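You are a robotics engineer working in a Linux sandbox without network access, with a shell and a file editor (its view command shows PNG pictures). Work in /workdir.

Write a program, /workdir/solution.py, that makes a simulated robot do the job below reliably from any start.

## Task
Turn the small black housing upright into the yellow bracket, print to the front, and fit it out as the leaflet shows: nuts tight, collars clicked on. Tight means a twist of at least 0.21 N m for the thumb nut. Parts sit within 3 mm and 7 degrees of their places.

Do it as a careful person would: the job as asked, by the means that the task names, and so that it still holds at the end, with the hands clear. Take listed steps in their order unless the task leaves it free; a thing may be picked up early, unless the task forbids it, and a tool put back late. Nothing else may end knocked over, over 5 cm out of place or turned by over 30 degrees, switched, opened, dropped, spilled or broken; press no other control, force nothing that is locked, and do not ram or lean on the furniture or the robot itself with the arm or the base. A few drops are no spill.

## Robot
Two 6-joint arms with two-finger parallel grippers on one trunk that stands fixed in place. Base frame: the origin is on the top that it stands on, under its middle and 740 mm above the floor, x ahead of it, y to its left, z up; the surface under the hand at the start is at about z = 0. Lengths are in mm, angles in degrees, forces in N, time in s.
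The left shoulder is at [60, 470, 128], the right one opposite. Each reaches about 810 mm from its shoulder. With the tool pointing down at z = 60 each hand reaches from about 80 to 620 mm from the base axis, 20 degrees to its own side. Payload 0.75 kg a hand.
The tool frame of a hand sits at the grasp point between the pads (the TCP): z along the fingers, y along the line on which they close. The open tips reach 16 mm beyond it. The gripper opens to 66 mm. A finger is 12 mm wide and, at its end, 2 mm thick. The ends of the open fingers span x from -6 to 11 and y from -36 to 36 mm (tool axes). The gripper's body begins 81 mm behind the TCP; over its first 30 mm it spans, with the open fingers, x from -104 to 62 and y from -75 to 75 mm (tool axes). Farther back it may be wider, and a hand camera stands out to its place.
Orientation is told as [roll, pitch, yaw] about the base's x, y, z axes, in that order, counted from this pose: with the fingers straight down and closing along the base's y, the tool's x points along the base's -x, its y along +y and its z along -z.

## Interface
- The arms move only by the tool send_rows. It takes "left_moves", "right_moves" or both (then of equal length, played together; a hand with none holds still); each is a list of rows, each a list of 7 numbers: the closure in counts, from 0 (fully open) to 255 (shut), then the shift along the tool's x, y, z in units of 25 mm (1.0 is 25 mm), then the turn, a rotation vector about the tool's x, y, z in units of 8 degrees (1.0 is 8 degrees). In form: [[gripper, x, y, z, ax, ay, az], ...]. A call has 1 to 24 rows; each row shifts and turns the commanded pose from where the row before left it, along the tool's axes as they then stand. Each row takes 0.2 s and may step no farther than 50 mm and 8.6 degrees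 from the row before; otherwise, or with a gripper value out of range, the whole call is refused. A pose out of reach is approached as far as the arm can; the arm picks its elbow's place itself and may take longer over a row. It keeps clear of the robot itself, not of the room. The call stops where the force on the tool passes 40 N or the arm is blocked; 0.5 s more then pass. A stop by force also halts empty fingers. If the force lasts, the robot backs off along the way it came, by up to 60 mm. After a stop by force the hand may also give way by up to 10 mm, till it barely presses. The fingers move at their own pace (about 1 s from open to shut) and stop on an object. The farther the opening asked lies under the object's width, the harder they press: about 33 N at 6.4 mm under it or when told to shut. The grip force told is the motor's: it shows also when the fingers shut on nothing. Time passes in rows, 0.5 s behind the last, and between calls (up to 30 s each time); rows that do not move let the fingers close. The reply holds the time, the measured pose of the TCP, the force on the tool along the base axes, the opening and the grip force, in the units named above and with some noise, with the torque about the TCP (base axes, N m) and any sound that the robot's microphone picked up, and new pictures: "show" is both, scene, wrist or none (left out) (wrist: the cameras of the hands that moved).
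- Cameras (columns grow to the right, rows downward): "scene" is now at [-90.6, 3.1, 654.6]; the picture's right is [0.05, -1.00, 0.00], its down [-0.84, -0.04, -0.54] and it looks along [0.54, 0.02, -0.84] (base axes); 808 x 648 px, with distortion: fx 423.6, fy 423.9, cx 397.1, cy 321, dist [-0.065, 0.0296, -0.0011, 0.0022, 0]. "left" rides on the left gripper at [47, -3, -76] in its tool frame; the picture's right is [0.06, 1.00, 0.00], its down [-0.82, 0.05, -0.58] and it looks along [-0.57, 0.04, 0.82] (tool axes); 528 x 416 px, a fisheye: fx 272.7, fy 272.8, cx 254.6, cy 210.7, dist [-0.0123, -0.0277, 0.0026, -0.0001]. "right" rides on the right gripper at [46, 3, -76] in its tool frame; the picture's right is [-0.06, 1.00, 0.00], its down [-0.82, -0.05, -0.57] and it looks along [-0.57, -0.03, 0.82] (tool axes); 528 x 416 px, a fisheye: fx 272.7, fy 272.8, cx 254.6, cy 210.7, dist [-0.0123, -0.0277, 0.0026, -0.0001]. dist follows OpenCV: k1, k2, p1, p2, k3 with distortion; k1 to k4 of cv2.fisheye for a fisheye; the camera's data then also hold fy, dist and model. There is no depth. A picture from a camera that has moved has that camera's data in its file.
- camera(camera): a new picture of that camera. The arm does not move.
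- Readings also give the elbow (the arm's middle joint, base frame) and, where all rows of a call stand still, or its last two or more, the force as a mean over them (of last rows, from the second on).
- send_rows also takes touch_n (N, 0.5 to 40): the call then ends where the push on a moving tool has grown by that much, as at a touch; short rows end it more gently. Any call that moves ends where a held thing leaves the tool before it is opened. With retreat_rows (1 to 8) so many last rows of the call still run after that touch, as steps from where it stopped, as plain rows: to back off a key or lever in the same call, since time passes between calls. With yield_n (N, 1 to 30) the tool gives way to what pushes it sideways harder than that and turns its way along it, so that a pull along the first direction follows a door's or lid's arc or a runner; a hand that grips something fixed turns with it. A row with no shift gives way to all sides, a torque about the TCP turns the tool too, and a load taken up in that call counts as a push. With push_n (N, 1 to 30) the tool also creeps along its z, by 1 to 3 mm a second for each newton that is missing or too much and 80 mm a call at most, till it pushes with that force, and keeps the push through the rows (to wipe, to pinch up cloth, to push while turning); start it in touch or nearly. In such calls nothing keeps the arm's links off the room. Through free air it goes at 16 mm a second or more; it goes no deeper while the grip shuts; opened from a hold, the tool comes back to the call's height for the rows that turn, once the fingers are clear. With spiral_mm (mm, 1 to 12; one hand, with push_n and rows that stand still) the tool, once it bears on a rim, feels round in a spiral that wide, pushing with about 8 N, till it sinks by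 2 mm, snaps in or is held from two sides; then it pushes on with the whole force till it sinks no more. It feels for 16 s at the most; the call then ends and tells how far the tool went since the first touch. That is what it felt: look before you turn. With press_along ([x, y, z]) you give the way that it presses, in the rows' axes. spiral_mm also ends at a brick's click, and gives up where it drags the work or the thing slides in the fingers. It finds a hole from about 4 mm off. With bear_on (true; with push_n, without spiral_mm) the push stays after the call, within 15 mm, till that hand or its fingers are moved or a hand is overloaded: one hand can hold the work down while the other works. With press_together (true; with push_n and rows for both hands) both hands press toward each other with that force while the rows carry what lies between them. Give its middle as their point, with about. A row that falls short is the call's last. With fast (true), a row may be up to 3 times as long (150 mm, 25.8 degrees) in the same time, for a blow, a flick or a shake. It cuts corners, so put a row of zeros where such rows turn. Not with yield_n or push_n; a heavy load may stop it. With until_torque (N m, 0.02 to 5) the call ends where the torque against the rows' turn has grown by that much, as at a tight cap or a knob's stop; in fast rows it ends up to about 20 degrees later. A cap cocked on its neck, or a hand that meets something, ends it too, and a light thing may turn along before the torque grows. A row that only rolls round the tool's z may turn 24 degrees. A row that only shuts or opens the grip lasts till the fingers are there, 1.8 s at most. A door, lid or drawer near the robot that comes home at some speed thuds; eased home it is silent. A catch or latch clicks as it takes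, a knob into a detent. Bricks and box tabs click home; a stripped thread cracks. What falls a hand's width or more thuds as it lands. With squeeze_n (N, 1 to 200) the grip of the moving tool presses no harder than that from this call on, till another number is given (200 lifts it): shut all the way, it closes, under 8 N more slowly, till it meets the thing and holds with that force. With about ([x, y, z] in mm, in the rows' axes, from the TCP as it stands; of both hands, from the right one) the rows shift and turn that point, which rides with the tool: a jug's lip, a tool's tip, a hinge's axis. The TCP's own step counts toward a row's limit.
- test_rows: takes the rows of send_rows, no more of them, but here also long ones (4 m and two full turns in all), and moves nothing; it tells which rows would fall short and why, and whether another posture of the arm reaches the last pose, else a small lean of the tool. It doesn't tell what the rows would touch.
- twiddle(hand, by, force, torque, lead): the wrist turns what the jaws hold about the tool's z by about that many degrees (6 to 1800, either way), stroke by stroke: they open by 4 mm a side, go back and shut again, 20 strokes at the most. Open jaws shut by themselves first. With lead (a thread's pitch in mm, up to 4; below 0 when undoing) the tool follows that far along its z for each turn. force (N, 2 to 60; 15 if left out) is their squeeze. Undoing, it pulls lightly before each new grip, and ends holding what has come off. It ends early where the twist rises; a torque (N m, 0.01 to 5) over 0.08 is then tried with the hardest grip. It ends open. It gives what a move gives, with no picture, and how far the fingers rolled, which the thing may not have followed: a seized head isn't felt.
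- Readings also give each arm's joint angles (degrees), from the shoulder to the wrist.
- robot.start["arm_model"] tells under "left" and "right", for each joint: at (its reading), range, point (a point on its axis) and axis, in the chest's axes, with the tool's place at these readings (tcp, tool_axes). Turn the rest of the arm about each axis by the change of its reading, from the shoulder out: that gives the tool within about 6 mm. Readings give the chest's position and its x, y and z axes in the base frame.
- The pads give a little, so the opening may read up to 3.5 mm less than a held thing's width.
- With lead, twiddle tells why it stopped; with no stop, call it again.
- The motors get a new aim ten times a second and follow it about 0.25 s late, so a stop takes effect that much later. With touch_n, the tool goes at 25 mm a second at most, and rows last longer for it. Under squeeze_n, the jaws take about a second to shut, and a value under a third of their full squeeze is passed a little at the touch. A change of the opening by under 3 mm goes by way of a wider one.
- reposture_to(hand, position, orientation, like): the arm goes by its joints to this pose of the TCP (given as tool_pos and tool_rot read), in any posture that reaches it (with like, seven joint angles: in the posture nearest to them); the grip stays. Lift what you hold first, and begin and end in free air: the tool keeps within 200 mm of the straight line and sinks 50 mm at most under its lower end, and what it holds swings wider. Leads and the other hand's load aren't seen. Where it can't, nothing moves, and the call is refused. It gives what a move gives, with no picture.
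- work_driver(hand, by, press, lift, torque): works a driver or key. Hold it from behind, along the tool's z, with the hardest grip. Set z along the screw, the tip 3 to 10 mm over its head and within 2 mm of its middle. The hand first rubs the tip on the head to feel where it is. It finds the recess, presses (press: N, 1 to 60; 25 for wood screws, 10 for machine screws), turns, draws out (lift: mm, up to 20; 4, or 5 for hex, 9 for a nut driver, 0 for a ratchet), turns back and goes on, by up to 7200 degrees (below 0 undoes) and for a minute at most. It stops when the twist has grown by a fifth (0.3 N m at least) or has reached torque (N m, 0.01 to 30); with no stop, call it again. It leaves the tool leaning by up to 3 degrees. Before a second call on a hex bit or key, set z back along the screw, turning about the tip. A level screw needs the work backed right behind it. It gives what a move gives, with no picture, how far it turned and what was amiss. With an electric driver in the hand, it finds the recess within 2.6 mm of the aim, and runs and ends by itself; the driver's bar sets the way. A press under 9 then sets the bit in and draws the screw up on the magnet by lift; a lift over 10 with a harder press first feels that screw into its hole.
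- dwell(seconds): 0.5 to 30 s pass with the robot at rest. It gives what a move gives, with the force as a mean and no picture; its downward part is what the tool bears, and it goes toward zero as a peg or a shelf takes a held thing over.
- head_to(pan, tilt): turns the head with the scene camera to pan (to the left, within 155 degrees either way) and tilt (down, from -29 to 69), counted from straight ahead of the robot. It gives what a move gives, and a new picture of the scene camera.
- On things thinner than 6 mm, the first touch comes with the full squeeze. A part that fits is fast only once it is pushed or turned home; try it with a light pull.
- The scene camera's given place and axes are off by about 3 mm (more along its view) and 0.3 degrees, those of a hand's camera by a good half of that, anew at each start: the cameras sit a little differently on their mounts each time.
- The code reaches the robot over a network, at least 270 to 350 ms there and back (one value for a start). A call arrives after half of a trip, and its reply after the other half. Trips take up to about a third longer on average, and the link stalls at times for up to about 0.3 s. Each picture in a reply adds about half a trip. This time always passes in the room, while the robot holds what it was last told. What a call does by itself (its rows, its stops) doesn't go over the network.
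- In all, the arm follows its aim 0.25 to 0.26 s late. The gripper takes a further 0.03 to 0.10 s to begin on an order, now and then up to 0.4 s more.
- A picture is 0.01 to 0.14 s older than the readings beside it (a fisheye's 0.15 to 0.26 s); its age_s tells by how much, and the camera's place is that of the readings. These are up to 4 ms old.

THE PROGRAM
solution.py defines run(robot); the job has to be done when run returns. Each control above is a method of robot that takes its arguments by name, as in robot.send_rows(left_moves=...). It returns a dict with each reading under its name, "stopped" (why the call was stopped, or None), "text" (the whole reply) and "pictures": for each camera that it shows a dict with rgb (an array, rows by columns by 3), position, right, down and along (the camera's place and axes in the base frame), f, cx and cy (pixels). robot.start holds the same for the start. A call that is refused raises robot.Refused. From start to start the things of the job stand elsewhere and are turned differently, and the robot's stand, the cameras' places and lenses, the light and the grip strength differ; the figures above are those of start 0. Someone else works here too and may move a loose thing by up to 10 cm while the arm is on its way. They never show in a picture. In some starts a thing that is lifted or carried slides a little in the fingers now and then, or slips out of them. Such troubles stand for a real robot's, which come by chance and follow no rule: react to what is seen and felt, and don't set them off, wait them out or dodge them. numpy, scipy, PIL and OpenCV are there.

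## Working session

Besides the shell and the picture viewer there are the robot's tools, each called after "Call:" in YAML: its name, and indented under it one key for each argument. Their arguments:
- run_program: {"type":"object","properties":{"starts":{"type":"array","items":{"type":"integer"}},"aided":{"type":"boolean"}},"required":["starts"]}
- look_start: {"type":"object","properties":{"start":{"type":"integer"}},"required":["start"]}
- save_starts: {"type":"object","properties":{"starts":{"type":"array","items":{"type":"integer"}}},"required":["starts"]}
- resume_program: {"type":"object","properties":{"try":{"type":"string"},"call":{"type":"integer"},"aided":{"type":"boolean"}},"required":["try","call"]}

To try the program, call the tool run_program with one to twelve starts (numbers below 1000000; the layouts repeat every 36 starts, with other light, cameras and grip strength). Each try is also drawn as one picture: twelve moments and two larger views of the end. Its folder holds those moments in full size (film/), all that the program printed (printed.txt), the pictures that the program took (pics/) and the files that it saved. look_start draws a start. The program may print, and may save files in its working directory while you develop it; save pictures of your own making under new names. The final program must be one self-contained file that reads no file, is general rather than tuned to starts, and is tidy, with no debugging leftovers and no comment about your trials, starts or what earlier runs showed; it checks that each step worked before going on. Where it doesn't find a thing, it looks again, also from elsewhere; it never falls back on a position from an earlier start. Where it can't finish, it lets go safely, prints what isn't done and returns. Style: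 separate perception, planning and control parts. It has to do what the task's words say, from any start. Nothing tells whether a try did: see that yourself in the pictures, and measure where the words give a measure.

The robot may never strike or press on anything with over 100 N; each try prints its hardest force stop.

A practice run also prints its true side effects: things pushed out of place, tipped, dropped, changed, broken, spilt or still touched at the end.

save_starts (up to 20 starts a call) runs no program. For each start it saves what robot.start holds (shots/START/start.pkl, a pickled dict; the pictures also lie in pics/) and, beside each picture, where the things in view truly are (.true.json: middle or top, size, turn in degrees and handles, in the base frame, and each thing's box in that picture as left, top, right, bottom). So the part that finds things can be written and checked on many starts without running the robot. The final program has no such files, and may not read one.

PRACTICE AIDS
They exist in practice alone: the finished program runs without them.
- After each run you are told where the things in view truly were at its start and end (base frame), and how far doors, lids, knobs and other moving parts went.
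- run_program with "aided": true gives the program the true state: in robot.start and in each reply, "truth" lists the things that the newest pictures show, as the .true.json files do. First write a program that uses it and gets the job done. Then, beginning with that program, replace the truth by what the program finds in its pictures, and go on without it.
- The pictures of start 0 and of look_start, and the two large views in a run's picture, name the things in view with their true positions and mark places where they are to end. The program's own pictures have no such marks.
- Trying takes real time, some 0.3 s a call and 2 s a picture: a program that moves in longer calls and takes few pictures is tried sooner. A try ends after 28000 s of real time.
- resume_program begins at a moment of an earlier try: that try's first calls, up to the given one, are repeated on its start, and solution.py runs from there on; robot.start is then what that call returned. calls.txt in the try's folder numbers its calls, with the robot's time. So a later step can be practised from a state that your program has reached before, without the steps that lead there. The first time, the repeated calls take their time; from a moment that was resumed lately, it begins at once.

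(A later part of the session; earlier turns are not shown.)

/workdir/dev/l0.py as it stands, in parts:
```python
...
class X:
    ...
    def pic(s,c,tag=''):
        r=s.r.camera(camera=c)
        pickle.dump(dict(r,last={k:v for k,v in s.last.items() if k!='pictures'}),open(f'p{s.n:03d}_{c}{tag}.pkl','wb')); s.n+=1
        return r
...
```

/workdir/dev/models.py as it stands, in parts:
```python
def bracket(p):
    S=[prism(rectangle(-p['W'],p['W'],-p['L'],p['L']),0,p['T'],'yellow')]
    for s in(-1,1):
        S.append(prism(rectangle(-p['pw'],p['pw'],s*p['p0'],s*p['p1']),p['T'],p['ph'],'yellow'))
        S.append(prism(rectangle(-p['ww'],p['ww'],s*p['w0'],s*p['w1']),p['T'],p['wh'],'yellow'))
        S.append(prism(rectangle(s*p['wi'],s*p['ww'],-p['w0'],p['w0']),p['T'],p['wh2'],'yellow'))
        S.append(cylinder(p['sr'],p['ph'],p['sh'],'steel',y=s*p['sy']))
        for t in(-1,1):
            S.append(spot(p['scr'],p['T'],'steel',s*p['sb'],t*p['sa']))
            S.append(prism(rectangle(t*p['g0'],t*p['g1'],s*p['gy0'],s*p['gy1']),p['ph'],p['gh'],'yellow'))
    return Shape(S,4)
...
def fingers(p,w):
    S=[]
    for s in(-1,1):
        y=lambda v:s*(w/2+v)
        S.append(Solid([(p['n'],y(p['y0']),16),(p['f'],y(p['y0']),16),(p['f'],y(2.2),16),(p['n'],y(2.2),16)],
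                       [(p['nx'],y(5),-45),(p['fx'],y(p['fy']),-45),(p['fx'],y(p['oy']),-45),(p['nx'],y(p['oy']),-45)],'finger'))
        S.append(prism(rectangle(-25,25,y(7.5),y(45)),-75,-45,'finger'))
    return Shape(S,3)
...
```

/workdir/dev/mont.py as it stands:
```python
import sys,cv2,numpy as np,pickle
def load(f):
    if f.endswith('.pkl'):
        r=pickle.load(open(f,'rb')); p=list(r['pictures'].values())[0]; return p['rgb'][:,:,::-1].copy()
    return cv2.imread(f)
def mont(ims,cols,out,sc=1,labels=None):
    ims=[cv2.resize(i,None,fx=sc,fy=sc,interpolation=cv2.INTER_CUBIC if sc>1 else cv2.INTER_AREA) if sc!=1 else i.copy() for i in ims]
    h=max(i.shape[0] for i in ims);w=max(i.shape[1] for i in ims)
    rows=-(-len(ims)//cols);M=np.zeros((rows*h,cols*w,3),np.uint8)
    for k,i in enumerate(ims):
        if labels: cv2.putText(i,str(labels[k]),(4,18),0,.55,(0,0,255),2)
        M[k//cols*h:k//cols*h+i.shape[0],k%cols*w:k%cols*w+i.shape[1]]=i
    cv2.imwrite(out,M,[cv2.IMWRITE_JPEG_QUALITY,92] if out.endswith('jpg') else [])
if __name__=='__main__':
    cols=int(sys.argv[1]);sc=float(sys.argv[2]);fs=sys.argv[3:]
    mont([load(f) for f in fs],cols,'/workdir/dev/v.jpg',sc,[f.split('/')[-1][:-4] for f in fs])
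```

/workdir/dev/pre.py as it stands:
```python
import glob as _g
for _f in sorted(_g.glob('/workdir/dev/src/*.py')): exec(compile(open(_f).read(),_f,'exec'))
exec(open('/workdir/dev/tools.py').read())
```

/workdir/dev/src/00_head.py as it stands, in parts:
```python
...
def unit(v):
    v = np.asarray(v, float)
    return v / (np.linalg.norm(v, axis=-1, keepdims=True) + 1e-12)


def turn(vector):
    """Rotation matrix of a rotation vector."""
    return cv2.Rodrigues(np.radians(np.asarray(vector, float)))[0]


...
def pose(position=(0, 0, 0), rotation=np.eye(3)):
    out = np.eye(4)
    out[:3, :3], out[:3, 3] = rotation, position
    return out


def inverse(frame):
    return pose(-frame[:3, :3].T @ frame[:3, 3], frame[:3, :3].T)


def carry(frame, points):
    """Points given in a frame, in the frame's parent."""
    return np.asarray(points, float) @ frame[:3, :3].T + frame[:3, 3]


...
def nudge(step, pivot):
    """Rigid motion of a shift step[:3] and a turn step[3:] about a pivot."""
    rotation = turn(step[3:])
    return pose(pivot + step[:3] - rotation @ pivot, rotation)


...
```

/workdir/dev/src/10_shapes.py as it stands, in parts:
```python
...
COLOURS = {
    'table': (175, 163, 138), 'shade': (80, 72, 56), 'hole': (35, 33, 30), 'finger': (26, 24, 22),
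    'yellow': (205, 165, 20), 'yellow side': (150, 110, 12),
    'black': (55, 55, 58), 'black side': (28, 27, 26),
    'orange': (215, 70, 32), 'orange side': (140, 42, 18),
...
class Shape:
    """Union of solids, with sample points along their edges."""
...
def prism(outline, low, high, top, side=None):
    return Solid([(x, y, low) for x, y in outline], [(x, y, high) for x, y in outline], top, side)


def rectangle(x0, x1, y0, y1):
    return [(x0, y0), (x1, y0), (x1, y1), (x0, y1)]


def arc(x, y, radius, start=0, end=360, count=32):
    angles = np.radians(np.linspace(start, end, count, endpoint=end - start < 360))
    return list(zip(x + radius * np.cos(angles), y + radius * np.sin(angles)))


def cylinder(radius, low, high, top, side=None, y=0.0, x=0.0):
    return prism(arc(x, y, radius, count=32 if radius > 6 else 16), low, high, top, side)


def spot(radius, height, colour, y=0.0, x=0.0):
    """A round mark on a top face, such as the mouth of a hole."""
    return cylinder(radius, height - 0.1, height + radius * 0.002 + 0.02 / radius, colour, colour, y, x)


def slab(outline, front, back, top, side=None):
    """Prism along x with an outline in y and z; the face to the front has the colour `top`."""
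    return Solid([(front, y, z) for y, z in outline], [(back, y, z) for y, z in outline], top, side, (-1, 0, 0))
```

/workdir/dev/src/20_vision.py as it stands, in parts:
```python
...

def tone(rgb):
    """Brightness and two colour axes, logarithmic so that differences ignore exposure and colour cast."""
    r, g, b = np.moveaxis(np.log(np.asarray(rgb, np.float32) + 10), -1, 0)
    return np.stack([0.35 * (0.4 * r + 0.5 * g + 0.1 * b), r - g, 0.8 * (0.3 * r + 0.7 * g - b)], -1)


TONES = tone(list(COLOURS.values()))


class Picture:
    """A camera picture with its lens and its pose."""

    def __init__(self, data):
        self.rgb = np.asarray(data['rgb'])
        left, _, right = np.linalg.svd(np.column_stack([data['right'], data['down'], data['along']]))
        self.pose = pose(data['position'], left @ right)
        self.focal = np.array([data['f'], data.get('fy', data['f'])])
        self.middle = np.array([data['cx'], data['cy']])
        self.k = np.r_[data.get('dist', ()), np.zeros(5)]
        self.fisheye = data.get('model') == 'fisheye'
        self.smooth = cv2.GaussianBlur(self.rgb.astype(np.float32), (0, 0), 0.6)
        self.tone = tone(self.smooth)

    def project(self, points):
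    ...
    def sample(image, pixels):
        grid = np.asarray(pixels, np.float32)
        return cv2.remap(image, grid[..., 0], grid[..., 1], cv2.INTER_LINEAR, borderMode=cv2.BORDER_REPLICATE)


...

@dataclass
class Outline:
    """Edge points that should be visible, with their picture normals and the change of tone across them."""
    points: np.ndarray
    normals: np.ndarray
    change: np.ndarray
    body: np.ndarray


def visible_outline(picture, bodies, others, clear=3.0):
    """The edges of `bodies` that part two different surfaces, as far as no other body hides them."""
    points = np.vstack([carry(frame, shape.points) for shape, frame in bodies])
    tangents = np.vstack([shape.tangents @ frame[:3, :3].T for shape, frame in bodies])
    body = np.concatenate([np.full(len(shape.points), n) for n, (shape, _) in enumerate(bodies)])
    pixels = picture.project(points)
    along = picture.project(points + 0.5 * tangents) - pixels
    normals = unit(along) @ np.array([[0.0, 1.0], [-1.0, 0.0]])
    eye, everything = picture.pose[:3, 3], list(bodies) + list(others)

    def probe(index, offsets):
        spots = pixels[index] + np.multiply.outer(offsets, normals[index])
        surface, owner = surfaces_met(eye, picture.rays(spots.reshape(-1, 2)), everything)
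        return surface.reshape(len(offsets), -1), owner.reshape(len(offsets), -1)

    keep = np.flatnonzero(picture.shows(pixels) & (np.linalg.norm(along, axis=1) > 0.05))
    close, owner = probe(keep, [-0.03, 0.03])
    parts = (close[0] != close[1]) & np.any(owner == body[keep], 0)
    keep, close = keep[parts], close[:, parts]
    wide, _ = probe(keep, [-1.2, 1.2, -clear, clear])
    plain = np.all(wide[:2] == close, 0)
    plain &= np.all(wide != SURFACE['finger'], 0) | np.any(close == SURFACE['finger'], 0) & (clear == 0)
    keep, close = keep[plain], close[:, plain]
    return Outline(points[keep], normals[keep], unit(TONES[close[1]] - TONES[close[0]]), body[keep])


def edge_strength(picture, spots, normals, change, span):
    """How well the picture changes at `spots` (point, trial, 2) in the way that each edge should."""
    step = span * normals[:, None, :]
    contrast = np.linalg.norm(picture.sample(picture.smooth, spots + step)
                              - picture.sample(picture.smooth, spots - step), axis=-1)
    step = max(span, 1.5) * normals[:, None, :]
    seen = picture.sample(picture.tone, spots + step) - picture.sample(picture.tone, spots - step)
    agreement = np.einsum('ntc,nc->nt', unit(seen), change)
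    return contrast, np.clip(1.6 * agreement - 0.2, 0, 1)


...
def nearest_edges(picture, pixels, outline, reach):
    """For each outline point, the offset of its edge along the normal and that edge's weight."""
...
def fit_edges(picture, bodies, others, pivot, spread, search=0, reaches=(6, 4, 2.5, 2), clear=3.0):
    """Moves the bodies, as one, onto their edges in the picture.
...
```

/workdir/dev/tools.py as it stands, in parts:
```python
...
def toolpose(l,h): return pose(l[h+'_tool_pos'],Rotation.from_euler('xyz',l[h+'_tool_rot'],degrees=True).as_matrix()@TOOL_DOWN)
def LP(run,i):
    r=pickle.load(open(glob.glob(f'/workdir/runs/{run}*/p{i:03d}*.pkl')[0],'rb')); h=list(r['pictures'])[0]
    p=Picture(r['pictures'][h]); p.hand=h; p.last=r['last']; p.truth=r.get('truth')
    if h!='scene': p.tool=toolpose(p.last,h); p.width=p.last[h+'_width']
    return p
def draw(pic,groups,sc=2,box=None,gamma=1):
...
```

View /workdir/dev/v.jpg

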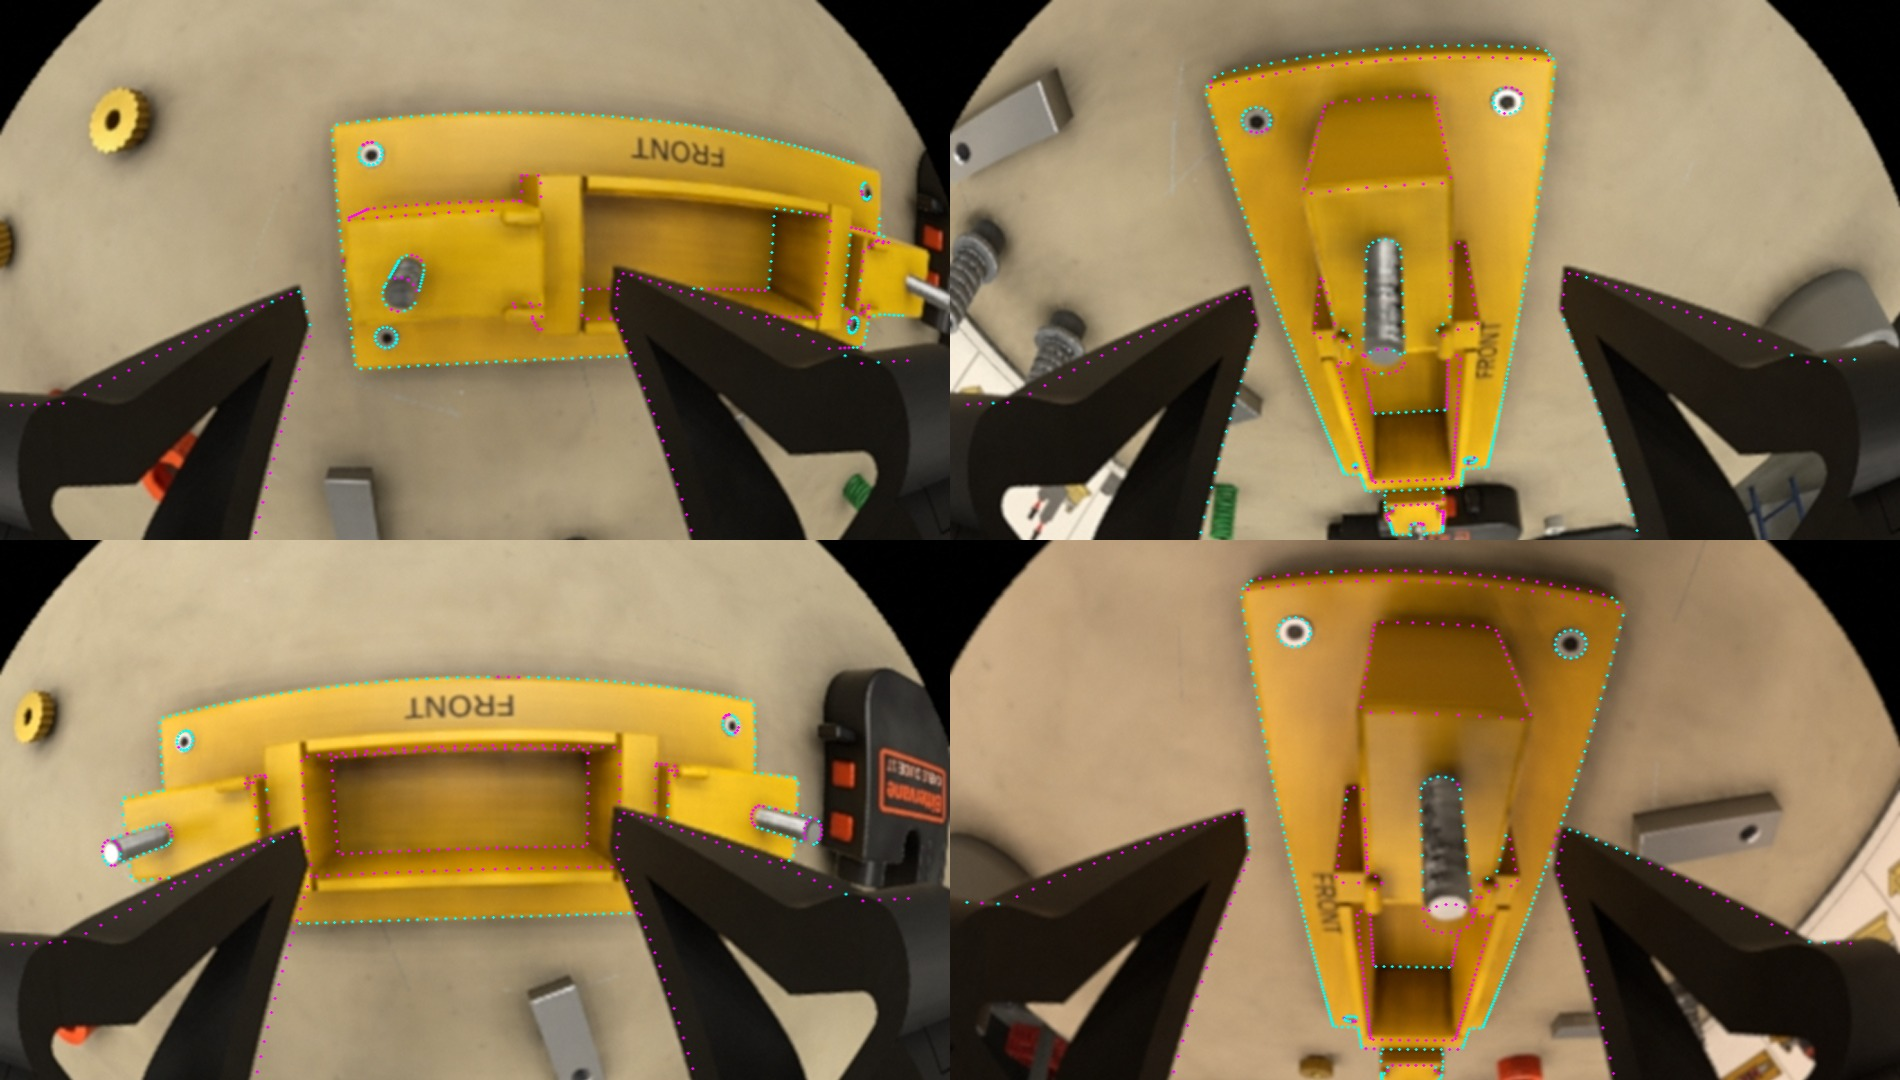

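```bash
cd /workdir/dev; sed -i "s/'yellow': (205, 165, 20), 'yellow side': (150, 110, 12),/'yellow': (190, 148, 18),/" src/10_shapes.py
cat >> tools.py <<'E'
from scipy.spatial import cKDTree
def calibrate(make,P,keys,views,rounds=(4,3,2,2),psig=3.0,clear=3.0,verbose=True):
    """views: dicts pic, frame, others, pivot, spread ; make(P,view)->Shape"""
    P=dict(P); P0=dict(P); nk=len(keys)
    for v in views: v.setdefault('step',np.zeros(6))
    for reach in rounds:
        cache={}; data=[]
        for v in views:
            key=v.get('key')
            if key not in cache:
                S=make(P,v); cache[key]=(S,[(make({**P,k:P[k]+1e-3},v).points-S.points)/1e-3 for k in keys],cKDTree(S.points))
            S,D,tree=cache[key]; pic=v['pic']; F=nudge(v['step'],v['pivot'])@v['frame']
            o=visible_outline(pic,[(S,F)],v['others'],clear)
            if len(o.points)<5: data.append(None); continue
            idx=tree.query(carry(inverse(F),o.points))[1]; px=pic.project(o.points); off,q=nearest_edges(pic,px,o,reach)
            Jp=np.stack([((pic.project(carry(F,S.points[idx]+.01*d[idx]))-px)/.01*o.normals).sum(1) for d in D],1)
            Jv=np.stack([((pic.project(carry(nudge(v['step']+.01*a,v['pivot'])@v['frame'],S.points[idx]))-px)/.01*o.normals).sum(1) for a in np.eye(6)],1)
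            data.append((Jp,Jv,off,q))
        n=nk+6*len(views); x=np.zeros(n)
        for width in np.geomspace(reach,.6,5):
            H=np.zeros((n,n)); g=np.zeros(n); H[:nk,:nk]=np.eye(nk)/psig**2; g[:nk]=[(P0[k]-P[k])/psig**2 for k in keys]
            for j,(v,d) in enumerate(zip(views,data)):
                s=nk+6*j+np.arange(6); pr=np.asarray(v['spread'],float)**-2.; H[s,s]+=pr; g[s]-=pr*v['step']
                if d is None: continue
                Jp,Jv,off,q=d; I=np.r_[np.arange(nk),s]; J=np.c_[Jp,Jv]; r=off-J@x[I]; w=q/(1+(r/width)**2)**2*min(1,100/len(r))/width**2
                H[np.ix_(I,I)]+=J.T@(w[:,None]*J); g[I]+=J.T@(w*off); v['score']=np.mean((np.abs(r)<1.2)*np.minimum(1,2*q)); v['rms']=np.median(np.abs(r))
            x=np.linalg.solve(H,g)
        for k,d in zip(keys,x): P[k]+=d
        for j,v in enumerate(views): v['step']=v['step']+x[nk+6*j:][:6]
    sd=np.sqrt(np.diag(np.linalg.inv(H)))
    if verbose: print({k:round(float(P[k]),2) for k in P}); print('sd',dict(zip(keys,[round(float(s),2) for s in sd])))
    return P
def SP(i,c='scene'):
    s=pickle.load(open(f'/workdir/shots/{i}/start.pkl','rb')); p=Picture(s['pictures'][c]); p.hand=c; p.last=s
    p.truth=json.load(open(f'/workdir/shots/{i}/pics/000_{c}.true.json'))['things']
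    if c!='scene': p.tool=toolpose(s,c); p.width=s[c+'_width']
    return p
BR=[(300,50),(200,0),(300,-50),(250,0),(150,0),(300,50),(150,50),(250,0),(300,50),(250,0),(300,50),(300,-50),(150,50),(300,50),(150,50),(250,50),(250,0),(250,100),(250,50),(150,0),(250,0),(250,-50),(300,50),(300,50),(250,0),(300,50),(150,0),(250,100),(250,0),(200,0),(300,50),(250,100),(200,50),(200,0),(250,0),(200,-50)]
E
cat > t2.py <<'E'
exec(open('/workdir/dev/pre.py').read()); exec(open('/workdir/dev/models.py').read())
# fingers
V=[]
for p in [LP('005',i) for i in (11,12,19,20,27,29,28)]+[SP(i,c) for i in range(8) for c in('left','right')]:
    f=fit_edges(p,[(fingers(PF,p.width),p.tool)],[],p.tool[:3,3],[2,2,2,.2,.2,.2],search=10,clear=0)
    V.append(dict(pic=p,frame=p.tool,others=[],pivot=p.tool[:3,3],spread=[1.5,1.5,1.5,.15,.15,.15],key=p.width,step=f.step))
PF=calibrate(lambda P,v:fingers(P,v['pic'].width),PF,['n','f','y0','nx','fy','oy'],V,rounds=(8,6,4,3,2),psig=5,clear=0)
print(np.array([np.r_[v['pic'].tool[:3,:3].T@v['step'][:3],v['score'],carry(inverse(v['pic'].tool),v['pic'].pose[:3,3])] for v in V]))
V=[];B=bracket(PB)
for i in (5,6,7,8,9,10,15,16,17,18):
    p=LP('005',i); oth=[(fingers(PF,p.width),p.tool)]; F=pose([250,0,0])
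    f=fit_edges(p,[(B,F)],oth,p.pose[:3,3],[6,6,6,3,3,3],search=30,reaches=(10,6,4,2.5,2))
    V.append(dict(pic=p,frame=F,others=oth,pivot=p.pose[:3,3],spread=[16,16,16,3,3,3],step=f.step))
for i in range(36):
    p=SP(i); F=pose([*BR[i],0]); f=fit_edges(p,[(B,F)],[],p.pose[:3,3],[3,3,3,.3,.3,.3],search=8)
    V.append(dict(pic=p,frame=F,others=[],pivot=p.pose[:3,3],spread=[3,3,3,.3,.3,.3],step=f.step))
PB=calibrate(lambda P,v:bracket(P),PB,['W','L','T','sa','sb','pw','p1','ph','sy','sh','sr','scr','ww','wh'],V)
print(np.array([np.r_[v['step'],v['score'],v['rms']] for v in V[:16]])); print(np.mean([v['step'] for v in V[10:]],0),np.std([v['step'] for v in V[10:]],0))
E
python3 t2.py
```

```text
{'n': 8.41, 'f': -1.67, 'y0': 0.62, 'nx': 20.28, 'fx': -25.0, 'fy': 7.34, 'oy': 29.47}
sd {'n': 0.06, 'f': 0.08, 'y0': 0.05, 'nx': 0.23, 'fy': 0.05, 'oy': 0.84}
[[  0.23  -0.55   1.82   0.85  47.48   2.91 -76.33]
 [ -0.22  -0.77   2.02   0.84  47.     2.77 -76.15]
 [ -1.37  -1.54   0.52   0.87  45.82  -2.66 -75.72]
 [ -1.39  -1.65   0.8    0.86  45.81  -2.81 -75.44]
 [ -1.22  -0.93   0.98   0.86  46.02  -2.03 -75.37]
 [ -2.19  -1.65   3.25   0.84  45.98  -2.9  -75.46]
 [ -1.48  -1.89  -0.38   0.4   46.08  -2.76 -75.36]
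 [ -0.86   2.16   0.13   0.5   47.12  -4.03 -75.01]
 [  1.6    0.12  -0.06   0.87  46.52   3.99 -76.41]
 [ -0.1   -1.07   2.77   0.8   46.76  -3.11 -75.43]
 [ -1.     2.89   1.66   0.85  46.49   3.65 -76.18]
 [ -2.4    1.     2.15   0.82  45.46  -2.47 -75.61]
 [ -1.52  -0.98   2.5    0.87  46.43   2.05 -76.19]
 [ -2.14   1.28  -0.09   0.85  45.39  -2.41 -75.32]
 [  0.43  -1.62   0.39   0.86  47.1    1.8  -76.16]
 [ -1.23  -2.37   1.62   0.84  46.09  -3.57 -75.43]
 [  0.86   1.17   3.51   0.84  47.32   3.13 -76.28]
 [ -0.69   0.97   1.66   0.81  45.72  -2.32 -75.41]
 [  0.11  -0.01  -2.68   0.65  46.06   1.82 -75.92]
 [  0.36  -1.62  -0.48   0.82  45.96  -3.41 -75.34]
 [  0.79   0.02   0.98   0.85  47.33   2.77 -76.21]
 [ -1.23   0.85   3.28   0.82  46.99  -2.43 -75.66]
 [ -0.53  -0.41   0.86   0.87  45.47   2.9  -76.06]]Traceback (most recent call last):
  File "/workdir/dev/t2.py", line 17, in <module>
    PB=calibrate(lambda P,v:bracket(P),PB,['W','L','T','sa','sb','pw','p1','ph','sy','sh','sr','scr','ww','wh'],V)
  File "<string>", line 32, in calibrate
ValueError: operands could not be broadcast together with shapes (1668,3) (1660,3) 
```

```bash
cd /workdir/dev; sed -i 's/P=dict(P); P0=dict(P); nk=len(keys)/P={k:v+(.0137*np.sin(7.3*j+1) if k in keys else 0) for j,(k,v) in enumerate(P.items())}; P0=dict(P); nk=len(keys)/; s/P\[k\]+1e-3},v).points-S.points)\/1e-3/P[k]+1e-5},v).points-S.points)\/1e-5/' tools.py
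sed -i "s/^PF=.*/PF=dict(n=8.3,f=-1.7,y0=.5,nx=20.3,fx=-25,fy=7.3,oy=29.5)/" models.py
sed -i '2,8d' t2.py; python3 t2.py
```

```text
{'W': 47.87, 'L': 134.4, 'T': 8.66, 'sa': 36.58, 'sb': 120.28, 'pw': 15.16, 'p0': 65.8, 'p1': 123.03, 'ph': 55.0, 'sy': 105.45, 'sh': 85.77, 'ww': 21.34, 'w0': 51.5, 'w1': 64.6, 'wh': 51.07, 'wh2': 52.0, 'wi': 20.0, 'sr': 2.45, 'scr': 2.7, 'g0': 12.0, 'g1': 15.0, 'gy0': 67.0, 'gy1': 77.0, 'gh': 64.0}
sd {'W': 0.08, 'L': 0.12, 'T': 0.27, 'sa': 0.08, 'sb': 0.11, 'pw': 0.14, 'p1': 0.16, 'ph': 0.24, 'sy': 0.09, 'sh': 0.25, 'sr': 0.05, 'scr': 0.05, 'ww': 0.15, 'wh': 0.41}
[[ 0.91  9.01  3.73 -2.69 -1.96 -0.72  0.64  0.61]
 [ 0.8   9.27  2.78 -0.66 -2.04 -1.3   0.56  0.87]
 [ 4.02  2.57  6.64 -1.47 -0.5  -0.54  0.73  0.4 ]
 [ 0.46  5.33  9.81 -2.31 -1.71 -1.02  0.81  0.52]
 [ 6.1   0.48 -2.24 -0.55 -0.04 -1.52  0.58  0.74]
 [ 2.01  5.83 -3.19 -1.52 -1.29 -1.9   0.76  0.45]
 [ 7.17 -3.73  9.02  1.46  0.69  1.19  0.73  0.48]
 [ 4.36  3.89  6.95  0.79  0.44  1.29  0.62  0.51]
 [ 6.28 11.39  9.02  0.96  1.23  1.12  0.89  0.28]
 [13.89 -0.71  2.69  0.65  1.98  0.82  0.74  0.42]
 [ 1.2  -0.39  2.33  0.04 -0.16 -0.03  0.86  0.23]
 [ 2.12 -0.11  0.74  0.15 -0.18 -0.13  0.94  0.17]
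 [ 2.93 -1.65  1.43 -0.03 -0.36 -0.15  0.91  0.21]
 [ 3.32 -0.4   3.42 -0.15 -0.45  0.32  0.95  0.18]
 [ 1.82  1.23  3.66  0.16 -0.56  0.1   0.99  0.23]
 [ 3.43 -1.63  1.21 -0.14 -0.42 -0.12  0.97  0.13]]
[ 2.61 -0.01  1.37  0.07 -0.34  0.01] [1.59 1.23 3.18 0.15 0.12 0.15]
```

```bash
cd /workdir/dev; cat >> t2.py <<'E'
B=bracket(PB); ims=[]
for j,box in ((0,(170,50,320,210)),(2,(170,20,320,180)),(10,(295,275,395,380)),(12,(385,275,485,380))):
    v=V[j]; ims.append(draw(v['pic'],[([(B,nudge(v['step'],v['pivot'])@v['frame'])],v['others'])],3.2 if j<10 else 4.8,box))
mont(ims,4,'/workdir/dev/v.jpg')
p=V[0]['pic']; print(p.rgb[120,180:196].T); p=V[10]['pic']; print(p.rgb[345,296:311].T)
E
python3 t2.py | tail -6
```

```text
[[150 150 146 142 139 136 140 151 170 188 203 207 204 203 202 199]
 [133 133 130 127 123 120 121 124 134 144 156 159 156 156 155 152]
 [106 106 103 101  99  95  87  71  53  38  37  37  33  32  31  29]]
[[132 127 125 120 114 113 124 165 179 180 179 175 173 139 129]
 [118 113 112 108 102  98  99 129 136 133 132 131 136 111 110]
 [ 95  90  90  87  80  67  44  40  23  15  15  22  47  49  67]]
```

View /workdir/dev/v.jpg

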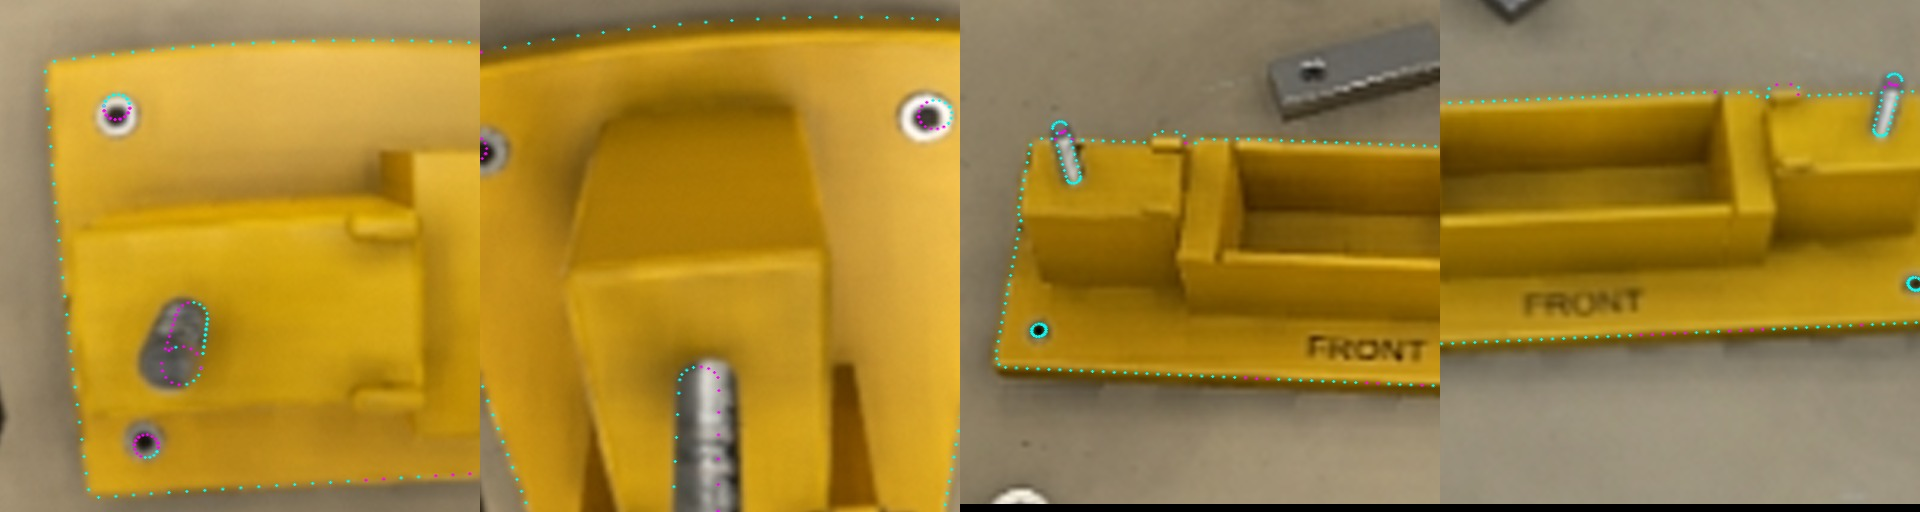

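```bash
cd /workdir/dev; python3 - <<'E'
s=open('src/20_vision.py').read()
a=s.index('def tone(rgb)'); b=s.index('class Picture')
s=s[:a]+'''def tone(rgb):
    """Brightness, redness and yellowness."""
    r, g, b = np.moveaxis(np.asarray(rgb, np.float32), -1, 0)
    total = (r + g + b + 30) / 3
    return np.stack([total / 300, (r - g) / total, (0.3 * r + 0.7 * g - b) / total], -1)


TONES = tone(list(COLOURS.values()))
SHINY = [SURFACE['steel'], SURFACE['steel side'], SURFACE['brass']]


'''+s[b:]
s=s.replace('''        self.smooth = cv2.GaussianBlur(self.rgb.astype(np.float32), (0, 0), 0.6)
        self.tone = tone(self.smooth)
''','''        self.tone = tone(cv2.GaussianBlur(self.rgb.astype(np.float32), (0, 0), 0.6))
''')
s=s.replace('''    change: np.ndarray
    body: np.ndarray
''','''    change: np.ndarray
    shiny: np.ndarray
    body: np.ndarray
''')
s=s.replace('''    return Outline(points[keep], normals[keep], unit(TONES[close[1]] - TONES[close[0]]), body[keep])
''','''    change = TONES[close[1]] - TONES[close[0]]
    shiny = np.isin(close, SHINY).any(0) & (np.abs(change[:, 0]) < 0.2)
    change[shiny, 0] = 0.12
    return Outline(points[keep], normals[keep], change, shiny, body[keep])
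''')
a=s.index('def edge_strength'); b=s.index('@dataclass\nclass Fit')
s=s[:a]+'''def edge_strength(picture, outline, spots, span, pick=slice(None)):
    """How much the picture changes at `spots` (point, trial, 2) in the way that each edge should; 1 is in full."""
    step = span * outline.normals[pick, None, :]
    seen = picture.sample(picture.tone, spots + step) - picture.sample(picture.tone, spots - step)
    seen[outline.shiny[pick], :, 0] = np.abs(seen[outline.shiny[pick], :, 0])
    change = outline.change[pick]
    along = np.einsum('ntc,nc->nt', seen, unit(change))
    agreement = np.clip(2 * along / (np.linalg.norm(seen, axis=-1) + 1e-6) - 0.4, 0, 1)
    return along * agreement / (np.linalg.norm(change, axis=1, keepdims=True) + 0.1)


def best_shift(picture, outline, reach):
    """The shift of the whole outline, in pixels, that lays it best on the picture's edges."""
    pick = np.linspace(0, len(outline.points) - 1, min(len(outline.points), 160)).astype(int)
    steps = np.arange(-reach, reach + 0.1, 2.0 if reach > 12 else 1.0)
    shifts = np.stack(np.meshgrid(steps, steps), -1).reshape(-1, 2)
    strength = edge_strength(picture, outline, picture.project(outline.points[pick])[:, None, :] + shifts, 2.5, pick)
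    score = (strength / (strength + 0.3)).mean(0)
    return shifts[np.argmax(score * (1 - 0.15 * (shifts ** 2).sum(1) / reach ** 2))]


def nearest_edges(picture, pixels, outline, reach):
    """For each outline point, the offset of its edge along the normal and that edge's weight."""
    offsets = np.arange(-reach - 0.5, reach + 0.6, 0.5)
    spots = pixels[:, None, :] + offsets[:, None] * outline.normals[:, None, :]
    strength = edge_strength(picture, outline, spots, 0.9)
    before, here, after = strength[:, :-2], strength[:, 1:-1], strength[:, 2:]
    quality = ((here >= before) & (here > after)) * here ** 2 / (here ** 2 + 0.1 ** 2)
    best = np.argmax(quality * np.abs(here) ** 0.4 * np.exp(-0.4 * (offsets[1:-1] / reach) ** 2), 1)
    row = np.arange(len(best))
    before, here, after = before[row, best], here[row, best], after[row, best]
    fine = 0.25 * (after - before) / np.maximum(2 * here - before - after, 1e-6)
    return offsets[1:-1][best] + np.clip(fine, -0.25, 0.25), quality[row, best]


'''+s[b:]
open('src/20_vision.py','w').write(s)
E
sed -i "s/cylinder(p\['sr'\],p\['ph'\],p\['sh'\],'steel',y/cylinder(p['sr'],p['ph'],p['sh'],'steel','steel',y/" models.py; python3 t2.py | head -20
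```

```text
{'W': 49.11, 'L': 134.5, 'T': 10.89, 'sa': 35.35, 'sb': 120.08, 'pw': 15.38, 'p0': 65.8, 'p1': 122.24, 'ph': 58.7, 'sy': 104.86, 'sh': 87.61, 'ww': 20.62, 'w0': 51.5, 'w1': 64.6, 'wh': 54.78, 'wh2': 52.0, 'wi': 20.0, 'sr': 3.49, 'scr': 5.13, 'g0': 12.0, 'g1': 15.0, 'gy0': 67.0, 'gy1': 77.0, 'gh': 64.0}
sd {'W': 0.07, 'L': 0.11, 'T': 0.22, 'sa': 0.07, 'sb': 0.11, 'pw': 0.1, 'p1': 0.14, 'ph': 0.19, 'sy': 0.09, 'sh': 0.19, 'sr': 0.04, 'scr': 0.04, 'ww': 0.21, 'wh': 0.52}
[[ 2.05  4.43 -1.69 -1.66 -1.85 -0.82  0.94  0.37]
 [ 5.    4.43  0.48  0.64 -0.48 -0.08  0.87  0.26]
 [ 2.37  4.43  0.57 -1.38 -1.14 -0.63  0.78  0.35]
 [ 1.75  4.46  1.93 -1.42 -1.44 -0.95  0.83  0.3 ]
 [ 1.07  4.77 -3.25 -1.57 -1.88 -1.37  0.91  0.33]
 [ 2.6   5.83 -3.99 -1.56 -1.38 -1.94  0.86  0.35]
 [ 9.19  0.75  3.05  0.57  1.15  1.17  0.93  0.28]
 [ 6.71  3.81  1.59  0.9   1.41  1.34  0.81  0.29]
 [ 6.32  6.11  2.78  0.86  1.21  1.12  0.97  0.28]
 [12.7  -0.89  1.98  0.69  1.47  0.81  0.93  0.55]
 [ 0.18 -0.33  2.54 -0.   -0.04 -0.02  0.98  0.18]
 [ 1.12 -0.14  0.52  0.17 -0.11 -0.12  1.    0.15]
 [ 2.22 -1.55  1.07 -0.04 -0.25 -0.11  0.99  0.2 ]
 [ 2.42 -0.6   3.06 -0.13 -0.35  0.33  0.96  0.16]
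 [ 2.34  1.06  3.13  0.18 -0.38  0.15  0.97  0.21]
 [ 3.15 -1.9   0.41 -0.13 -0.28 -0.1   0.99  0.28]]
[ 2.01 -0.    1.05  0.06 -0.22  0.03] [1.55 1.36 3.16 0.15 0.12 0.15]
[[150 150 146 142 139 136 140 151 170 188 203 207 204 203 202 199]
```

```bash
cd /workdir/dev; cat >> models.py <<'E'
def housing(p):
    w,t=p['w'],p['t']
    body=arc(w-p['r1'],p['r1'],p['r1'],270,360,5)+[(w,p['hs']),(-w,p['hs'])]+arc(-w+p['r2'],p['r2'],p['r2'],180,270,10)
    S=[slab(body,-t,t,'black','black'),slab(rectangle(p['ti'],w,p['hs'],p['h1']),-t,t,'black','black'),slab(rectangle(-w,p['si'],p['hs'],p['h2']),-t,t,'black','black'),
       cylinder(p['rb'],p['h1'],p['b1'],'black','black',y=p['y1']),cylinder(p['rb'],p['h2'],p['b2'],'black','black',y=p['y2']),
       spot(p['rh'],p['b1'],'hole',p['y1']),spot(p['rh'],p['b2'],'hole',p['y2']),
       slab(rectangle(-p['lw'],p['lw'],p['l0'],p['l1']),-p['lt'],p['lt'],'black','black'),
       slab(rectangle(p['fy0'],p['fy1'],p['fz0'],p['fz1']),-t-.01,-t+.1,'orange','orange'),
       slab(rectangle(p['fy0']+p['fw'],p['fy1']-p['fw'],p['fz0']+p['fw'],p['fz1']-p['fw']),-t-.02,-t+.1,'black','black')]
    for s,zs in((1,('z1','z2','z3')),(-1,('z1','z2'))):
        for z in zs: S.append(slab(rectangle(s*(w-1),s*(w+p['tt']),p[z]-p['th'],p[z]+p['th']),-p['tw'],p['tw'],'orange','orange'))
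    return Shape(S,3)
PH=dict(w=51,t=19,r1=8,r2=35,hs=90,ti=11,si=-9,h1=160,h2=100,rb=15,b1=174,b2=114,y1=31,y2=-31,rh=11.5,lw=64,l0=41,l1=47,lt=10,fy0=-40,fy1=40,fz0=45,fz1=77,fw=2.5,z1=63,z2=88,z3=145,th=6,tw=7,tt=2)
def lying(t): return pose(t['centre'],turn([0,0,t['yaw']+90])@turn([0,90,0]))@pose([0,0,-87])
def part(k,p):
    if k=='collar': return Shape([cylinder(p['r'],0,p['h'],'orange'),spot(p['ri'],p['h'],'orange side')],3)
    if k=='nut': return Shape([cylinder(p['r'],0,p['h'],'brass'),spot(p['ri'],p['h'],'hole')],3)
    if k=='spring': return Shape([cylinder(p['r'],0,p['h'],'green'),spot(p['ri'],p['h'],'green side')],3)
    if k=='slider': return Shape([cylinder(p['r'],0,p['h'],'white'),spot(p['ri'],p['h'],'white side')],3)
    if k=='spout': return Shape([cylinder(p['r0'],0,p['f0'],'grey'),cylinder(p['rf'],p['f0'],p['f1'],'grey'),cylinder(p['r'],p['f1'],p['h'],'grey'),spot(p['ri'],p['h'],'hole')],3)
    if k=='clamp': return Shape([prism(rectangle(-p['l'],p['l'],-p['w'],p['w']),0,p['h'],'steel','shade'),spot(p['ri'],p['h'],'hole',0,p['hx'])],2)
PP=dict(collar=dict(r=20,h=20.5,ri=11.5),nut=dict(r=14.5,h=16,ri=4.5),spring=dict(r=10.3,h=45,ri=7),slider=dict(r=11,h=14,ri=6),spout=dict(r0=11,f0=12,f1=15,rf=15.5,r=10,h=50,ri=7),clamp=dict(l=34,w=11,h=12,ri=4.7,hx=-22))
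E
cat > t3.py <<'E'
exec(open('/workdir/dev/pre.py').read()); exec(open('/workdir/dev/models.py').read())
H=housing(PH); V=[]
for i in range(19,26):
    p=LP('005',i); oth=[(fingers(PF,p.width),p.tool)]; F=lying(SP(24).truth[0])
    f=fit_edges(p,[(H,F)],oth,p.pose[:3,3],[6,6,6,3,3,3],search=40,reaches=(12,8,6,4,2.5,2)); print(f.step,f.score)
    V.append(dict(pic=p,frame=F,others=oth,pivot=p.pose[:3,3],spread=[10,10,10,3,3,3],step=f.step))
ims=[draw(v['pic'],[([(H,nudge(v['step'],v['pivot'])@v['frame'])],v['others'])],1.5,(110,0,420,290),.6) for v in V[:4]]
for i in range(36):
    p=SP(i); F=lying(p.truth[0]); f=fit_edges(p,[(H,F)],[],p.pose[:3,3],[3,3,3,.3,.3,.3],search=8)
    V.append(dict(pic=p,frame=F,others=[],pivot=p.pose[:3,3],spread=[3,3,3,.3,.3,.3],step=f.step))
PH=calibrate(lambda P,v:housing(P),PH,[k for k in PH if k not in('t','b1')],V,rounds=(10,8,6,4,3,2,2),psig=5)
print(np.array([np.r_[v['step'],v['score'],v['rms']] for v in V[:9]])); print(np.mean([v['step'] for v in V[7:]],0),np.std([v['step'] for v in V[7:]],0))
H=housing(PH); ims=[draw(v['pic'],[([(H,nudge(v['step'],v['pivot'])@v['frame'])],v['others'])],1.5,(110,0,420,290),.6) for v in V[:7]]
mont(ims,4,'/workdir/dev/v.jpg')
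E
sed -i "s/'black': (55, 55, 58), 'black side': (28, 27, 26),/'black': (48, 48, 50),/; s/'hole': (35, 33, 30)/'hole': (12, 12, 12)/" src/10_shapes.py; python3 t3.py
```

```text
[ 2.84 -3.46 -4.46  0.88  0.79  0.62] 0.6384727739730087
[-1.01 -2.35 -3.    0.73 -0.41  0.25] 0.6276310833883245
[2.98 2.4  3.38 0.74 1.14 1.51] 0.4876690611402689
[ 3.91 -0.56 -1.77 -0.18  2.26  0.73] 0.6808472288281354
[ 6.74  3.54 -4.95  0.3   0.61  0.78] 0.4203124649040166
[ 5.4  -3.42  0.09  0.23  1.58  0.95] 0.4807569994784092
[ 1.8  -1.33 -0.13  0.25  0.64  0.44] 0.5531743826127291
{'w': 49.42, 't': 19.0, 'r1': 5.37, 'r2': 35.75, 'hs': 89.35, 'ti': 11.03, 'si': -10.63, 'h1': 158.63, 'h2': 103.4, 'rb': 14.77, 'b1': 174.0, 'b2': 118.36, 'y1': 30.98, 'y2': -29.2, 'rh': 14.68, 'lw': 62.82, 'l0': 39.99, 'l1': 46.4, 'lt': 10.1, 'fy0': -40.49, 'fy1': 42.5, 'fz0': 44.52, 'fz1': 81.94, 'fw': 7.55, 'z1': 64.38, 'z2': 90.75, 'z3': 144.45, 'th': 7.25, 'tw': 7.9, 'tt': 2.85}
sd {'w': 0.08, 'r1': 0.35, 'r2': 0.45, 'hs': 0.5, 'ti': 0.15, 'si': 0.25, 'h1': 0.24, 'h2': 0.21, 'rb': 0.12, 'b2': 0.28, 'y1': 0.18, 'y2': 0.18, 'rh': 0.19, 'lw': 0.17, 'l0': 0.23, 'l1': 0.23, 'lt': 0.37, 'fy0': 0.11, 'fy1': 0.13, 'fz0': 0.11, 'fz1': 0.13, 'fw': 0.08, 'z1': 0.31, 'z2': 0.33, 'z3': 0.48, 'th': 0.23, 'tw': 0.35, 'tt': 0.21}
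[[10.5   0.49 -0.54  0.06  2.6   0.67  0.61  0.71]
 [ 4.38  3.45 -0.34 -0.98  1.2   0.67  0.52  0.82]
 [-4.4   3.75  5.88  0.18 -0.53  1.85  0.55  0.55]
 [ 2.53  0.65 -0.93  0.01  1.69  0.66  0.55  0.65]
 [ 2.76  4.17 -3.7   0.39  0.41  0.77  0.59  0.52]
 [ 7.23 -1.02  4.11  0.33  2.48  0.37  0.45  0.82]
 [ 1.88 -0.99  1.79  0.26  0.92  0.48  0.53  0.68]
 [-1.66 -0.9   1.11 -0.02  0.11 -0.01  0.88  0.32]
 [-0.3  -0.11 -0.65 -0.05  0.01  0.15  0.86  0.22]]
[ 0.1   0.16 -0.09  0.02 -0.01  0.01] [1.04 1.33 1.67 0.16 0.11 0.16]
```

View /workdir/dev/v.jpg

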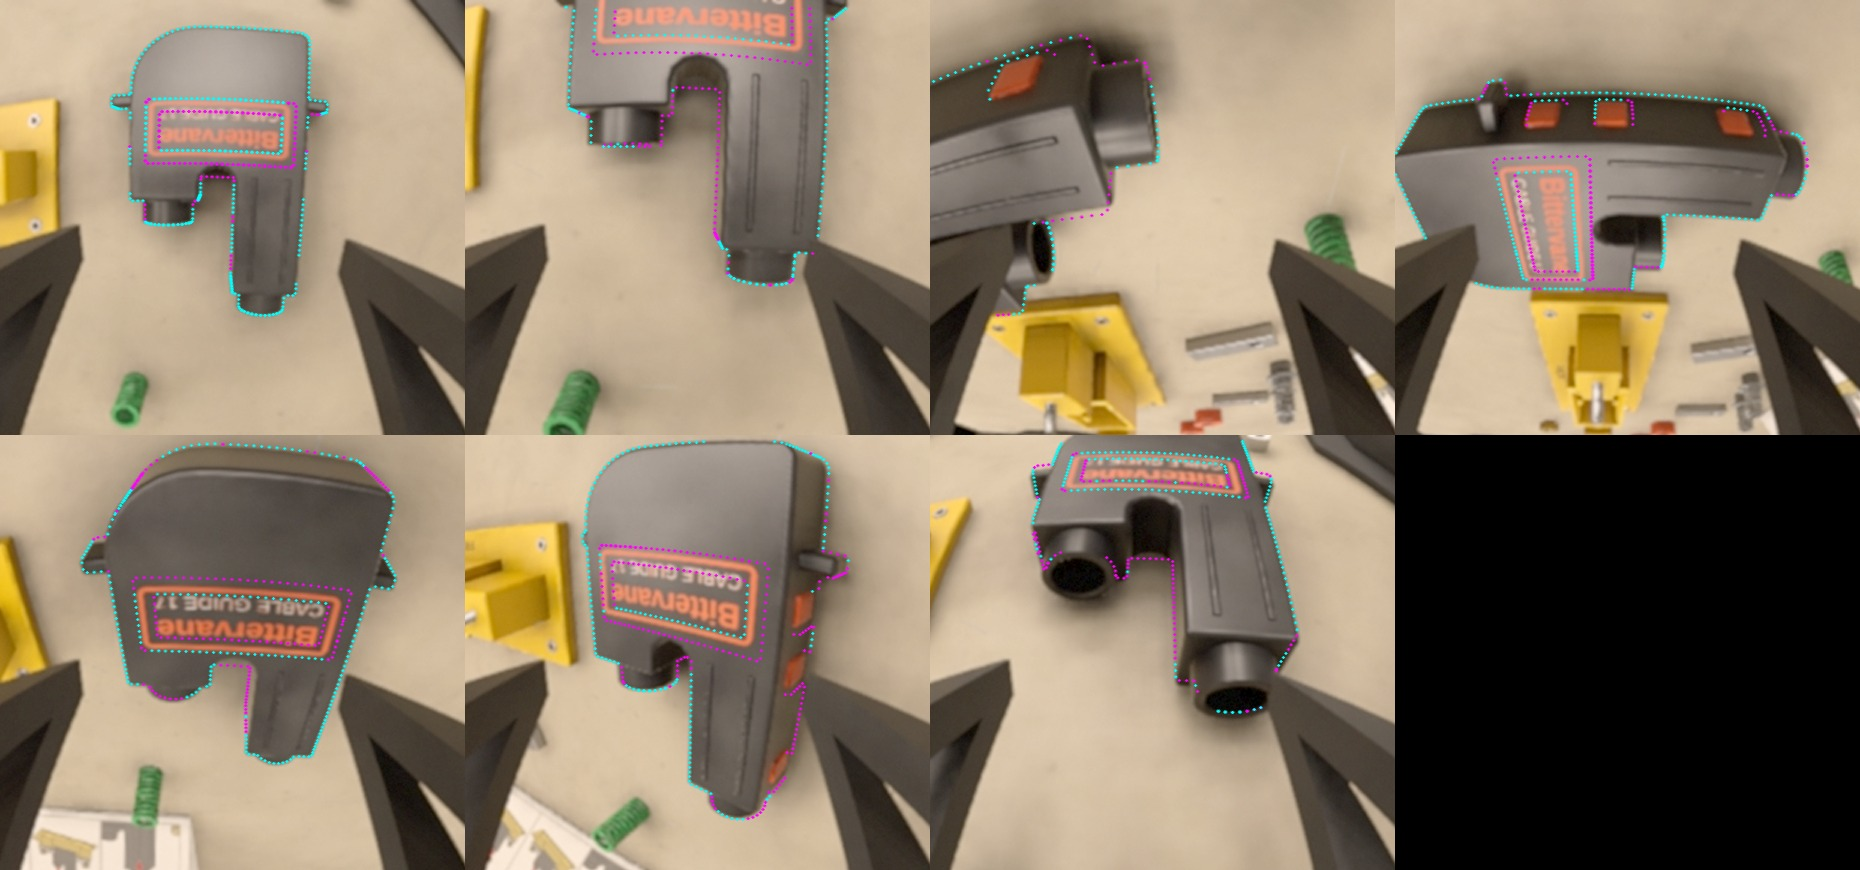

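```bash
cd /workdir/dev; python3 - <<'E'
s=open('models.py').read()
s=s.replace(""",
       slab(rectangle(p['fy0']+p['fw'],p['fy1']-p['fw'],p['fz0']+p['fw'],p['fz1']-p['fw']),-t-.02,-t+.1,'black','black')]""","]")
s=s.replace("PH=dict(w=51,t=19,r1=8,r2=35,hs=90,ti=11,si=-9,h1=160,h2=100,rb=15,b1=174,b2=114,y1=31,y2=-31,rh=11.5,lw=64,l0=41,l1=47,lt=10,fy0=-40,fy1=40,fz0=45,fz1=77,fw=2.5,z1=63,z2=88,z3=145,th=6,tw=7,tt=2)","PH=dict(w=50,t=19,r1=6,r2=35,hs=84,ti=11,si=-11,h1=159,h2=103,rb=15,b1=174,b2=118,y1=30.5,y2=-30.5,rh=11.5,lw=64,l0=40,l1=46,lt=10,fy0=-40,fy1=40,fz0=45,fz1=77,z1=63,z2=90,z3=145,th=6,tw=7,tt=2)")
open('models.py','w').write(s)
E
sed -i "s/rounds=(10,8,6,4,3,2,2),psig=5/rounds=(5,4,3,3,2,2),psig=3/; s/not in('t','b1')/not in('hs','b1')/; s/range(36)/range(12)/" t3.py; python3 t3.py | tail -13
```

```text
[ 4.25 -1.03  1.52  0.15  0.62  0.38] 0.5577293362930754
{'w': 48.9, 't': 19.41, 'r1': 4.58, 'r2': 34.35, 'hs': 84.0, 'ti': 11.75, 'si': -11.22, 'h1': 159.45, 'h2': 103.23, 'rb': 15.06, 'b1': 174.0, 'b2': 118.69, 'y1': 30.34, 'y2': -29.81, 'rh': 15.09, 'lw': 63.32, 'l0': 40.2, 'l1': 46.53, 'lt': 8.71, 'fy0': -41.12, 'fy1': 41.04, 'fz0': 43.67, 'fz1': 80.64, 'z1': 64.7, 'z2': 91.85, 'z3': 142.84, 'th': 6.5, 'tw': 8.03, 'tt': 3.06}
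sd {'w': 0.09, 't': 0.15, 'r1': 0.44, 'r2': 0.51, 'ti': 0.18, 'si': 0.34, 'h1': 0.29, 'h2': 0.31, 'rb': 0.14, 'b2': 0.27, 'y1': 0.23, 'y2': 0.21, 'rh': 0.24, 'lw': 0.2, 'l0': 0.26, 'l1': 0.29, 'lt': 0.36, 'fy0': 0.18, 'fy1': 0.2, 'fz0': 0.18, 'fz1': 0.16, 'z1': 0.3, 'z2': 0.34, 'z3': 0.33, 'th': 0.19, 'tw': 0.37, 'tt': 0.22}
[[-6.89 -1.78 -0.64  0.46 -1.17  0.65  0.66  0.59]
 [-0.41 -2.74  2.5   0.85  0.27  0.3   0.54  0.67]
 [-2.89  3.19  3.32 -0.09 -0.01  1.3   0.56  0.53]
 [-8.34  4.81 -5.45 -1.84 -0.9   1.7   0.7   0.45]
 [ 6.07  2.32 -0.94  0.8   1.59  1.18  0.65  0.31]
 [ 1.05 -4.36  0.8   0.28  1.11  1.61  0.53  0.55]
 [ 4.39 -1.65  3.61  0.35  0.58  0.36  0.65  0.45]
 [-1.34 -0.85  1.13  0.    0.12 -0.01  0.88  0.3 ]
 [-0.22 -0.57  0.87 -0.05  0.01  0.1   0.86  0.21]]
[ 0.37  0.26  0.06  0.02 -0.03  0.02] [0.73 1.43 1.17 0.13 0.09 0.13]
```

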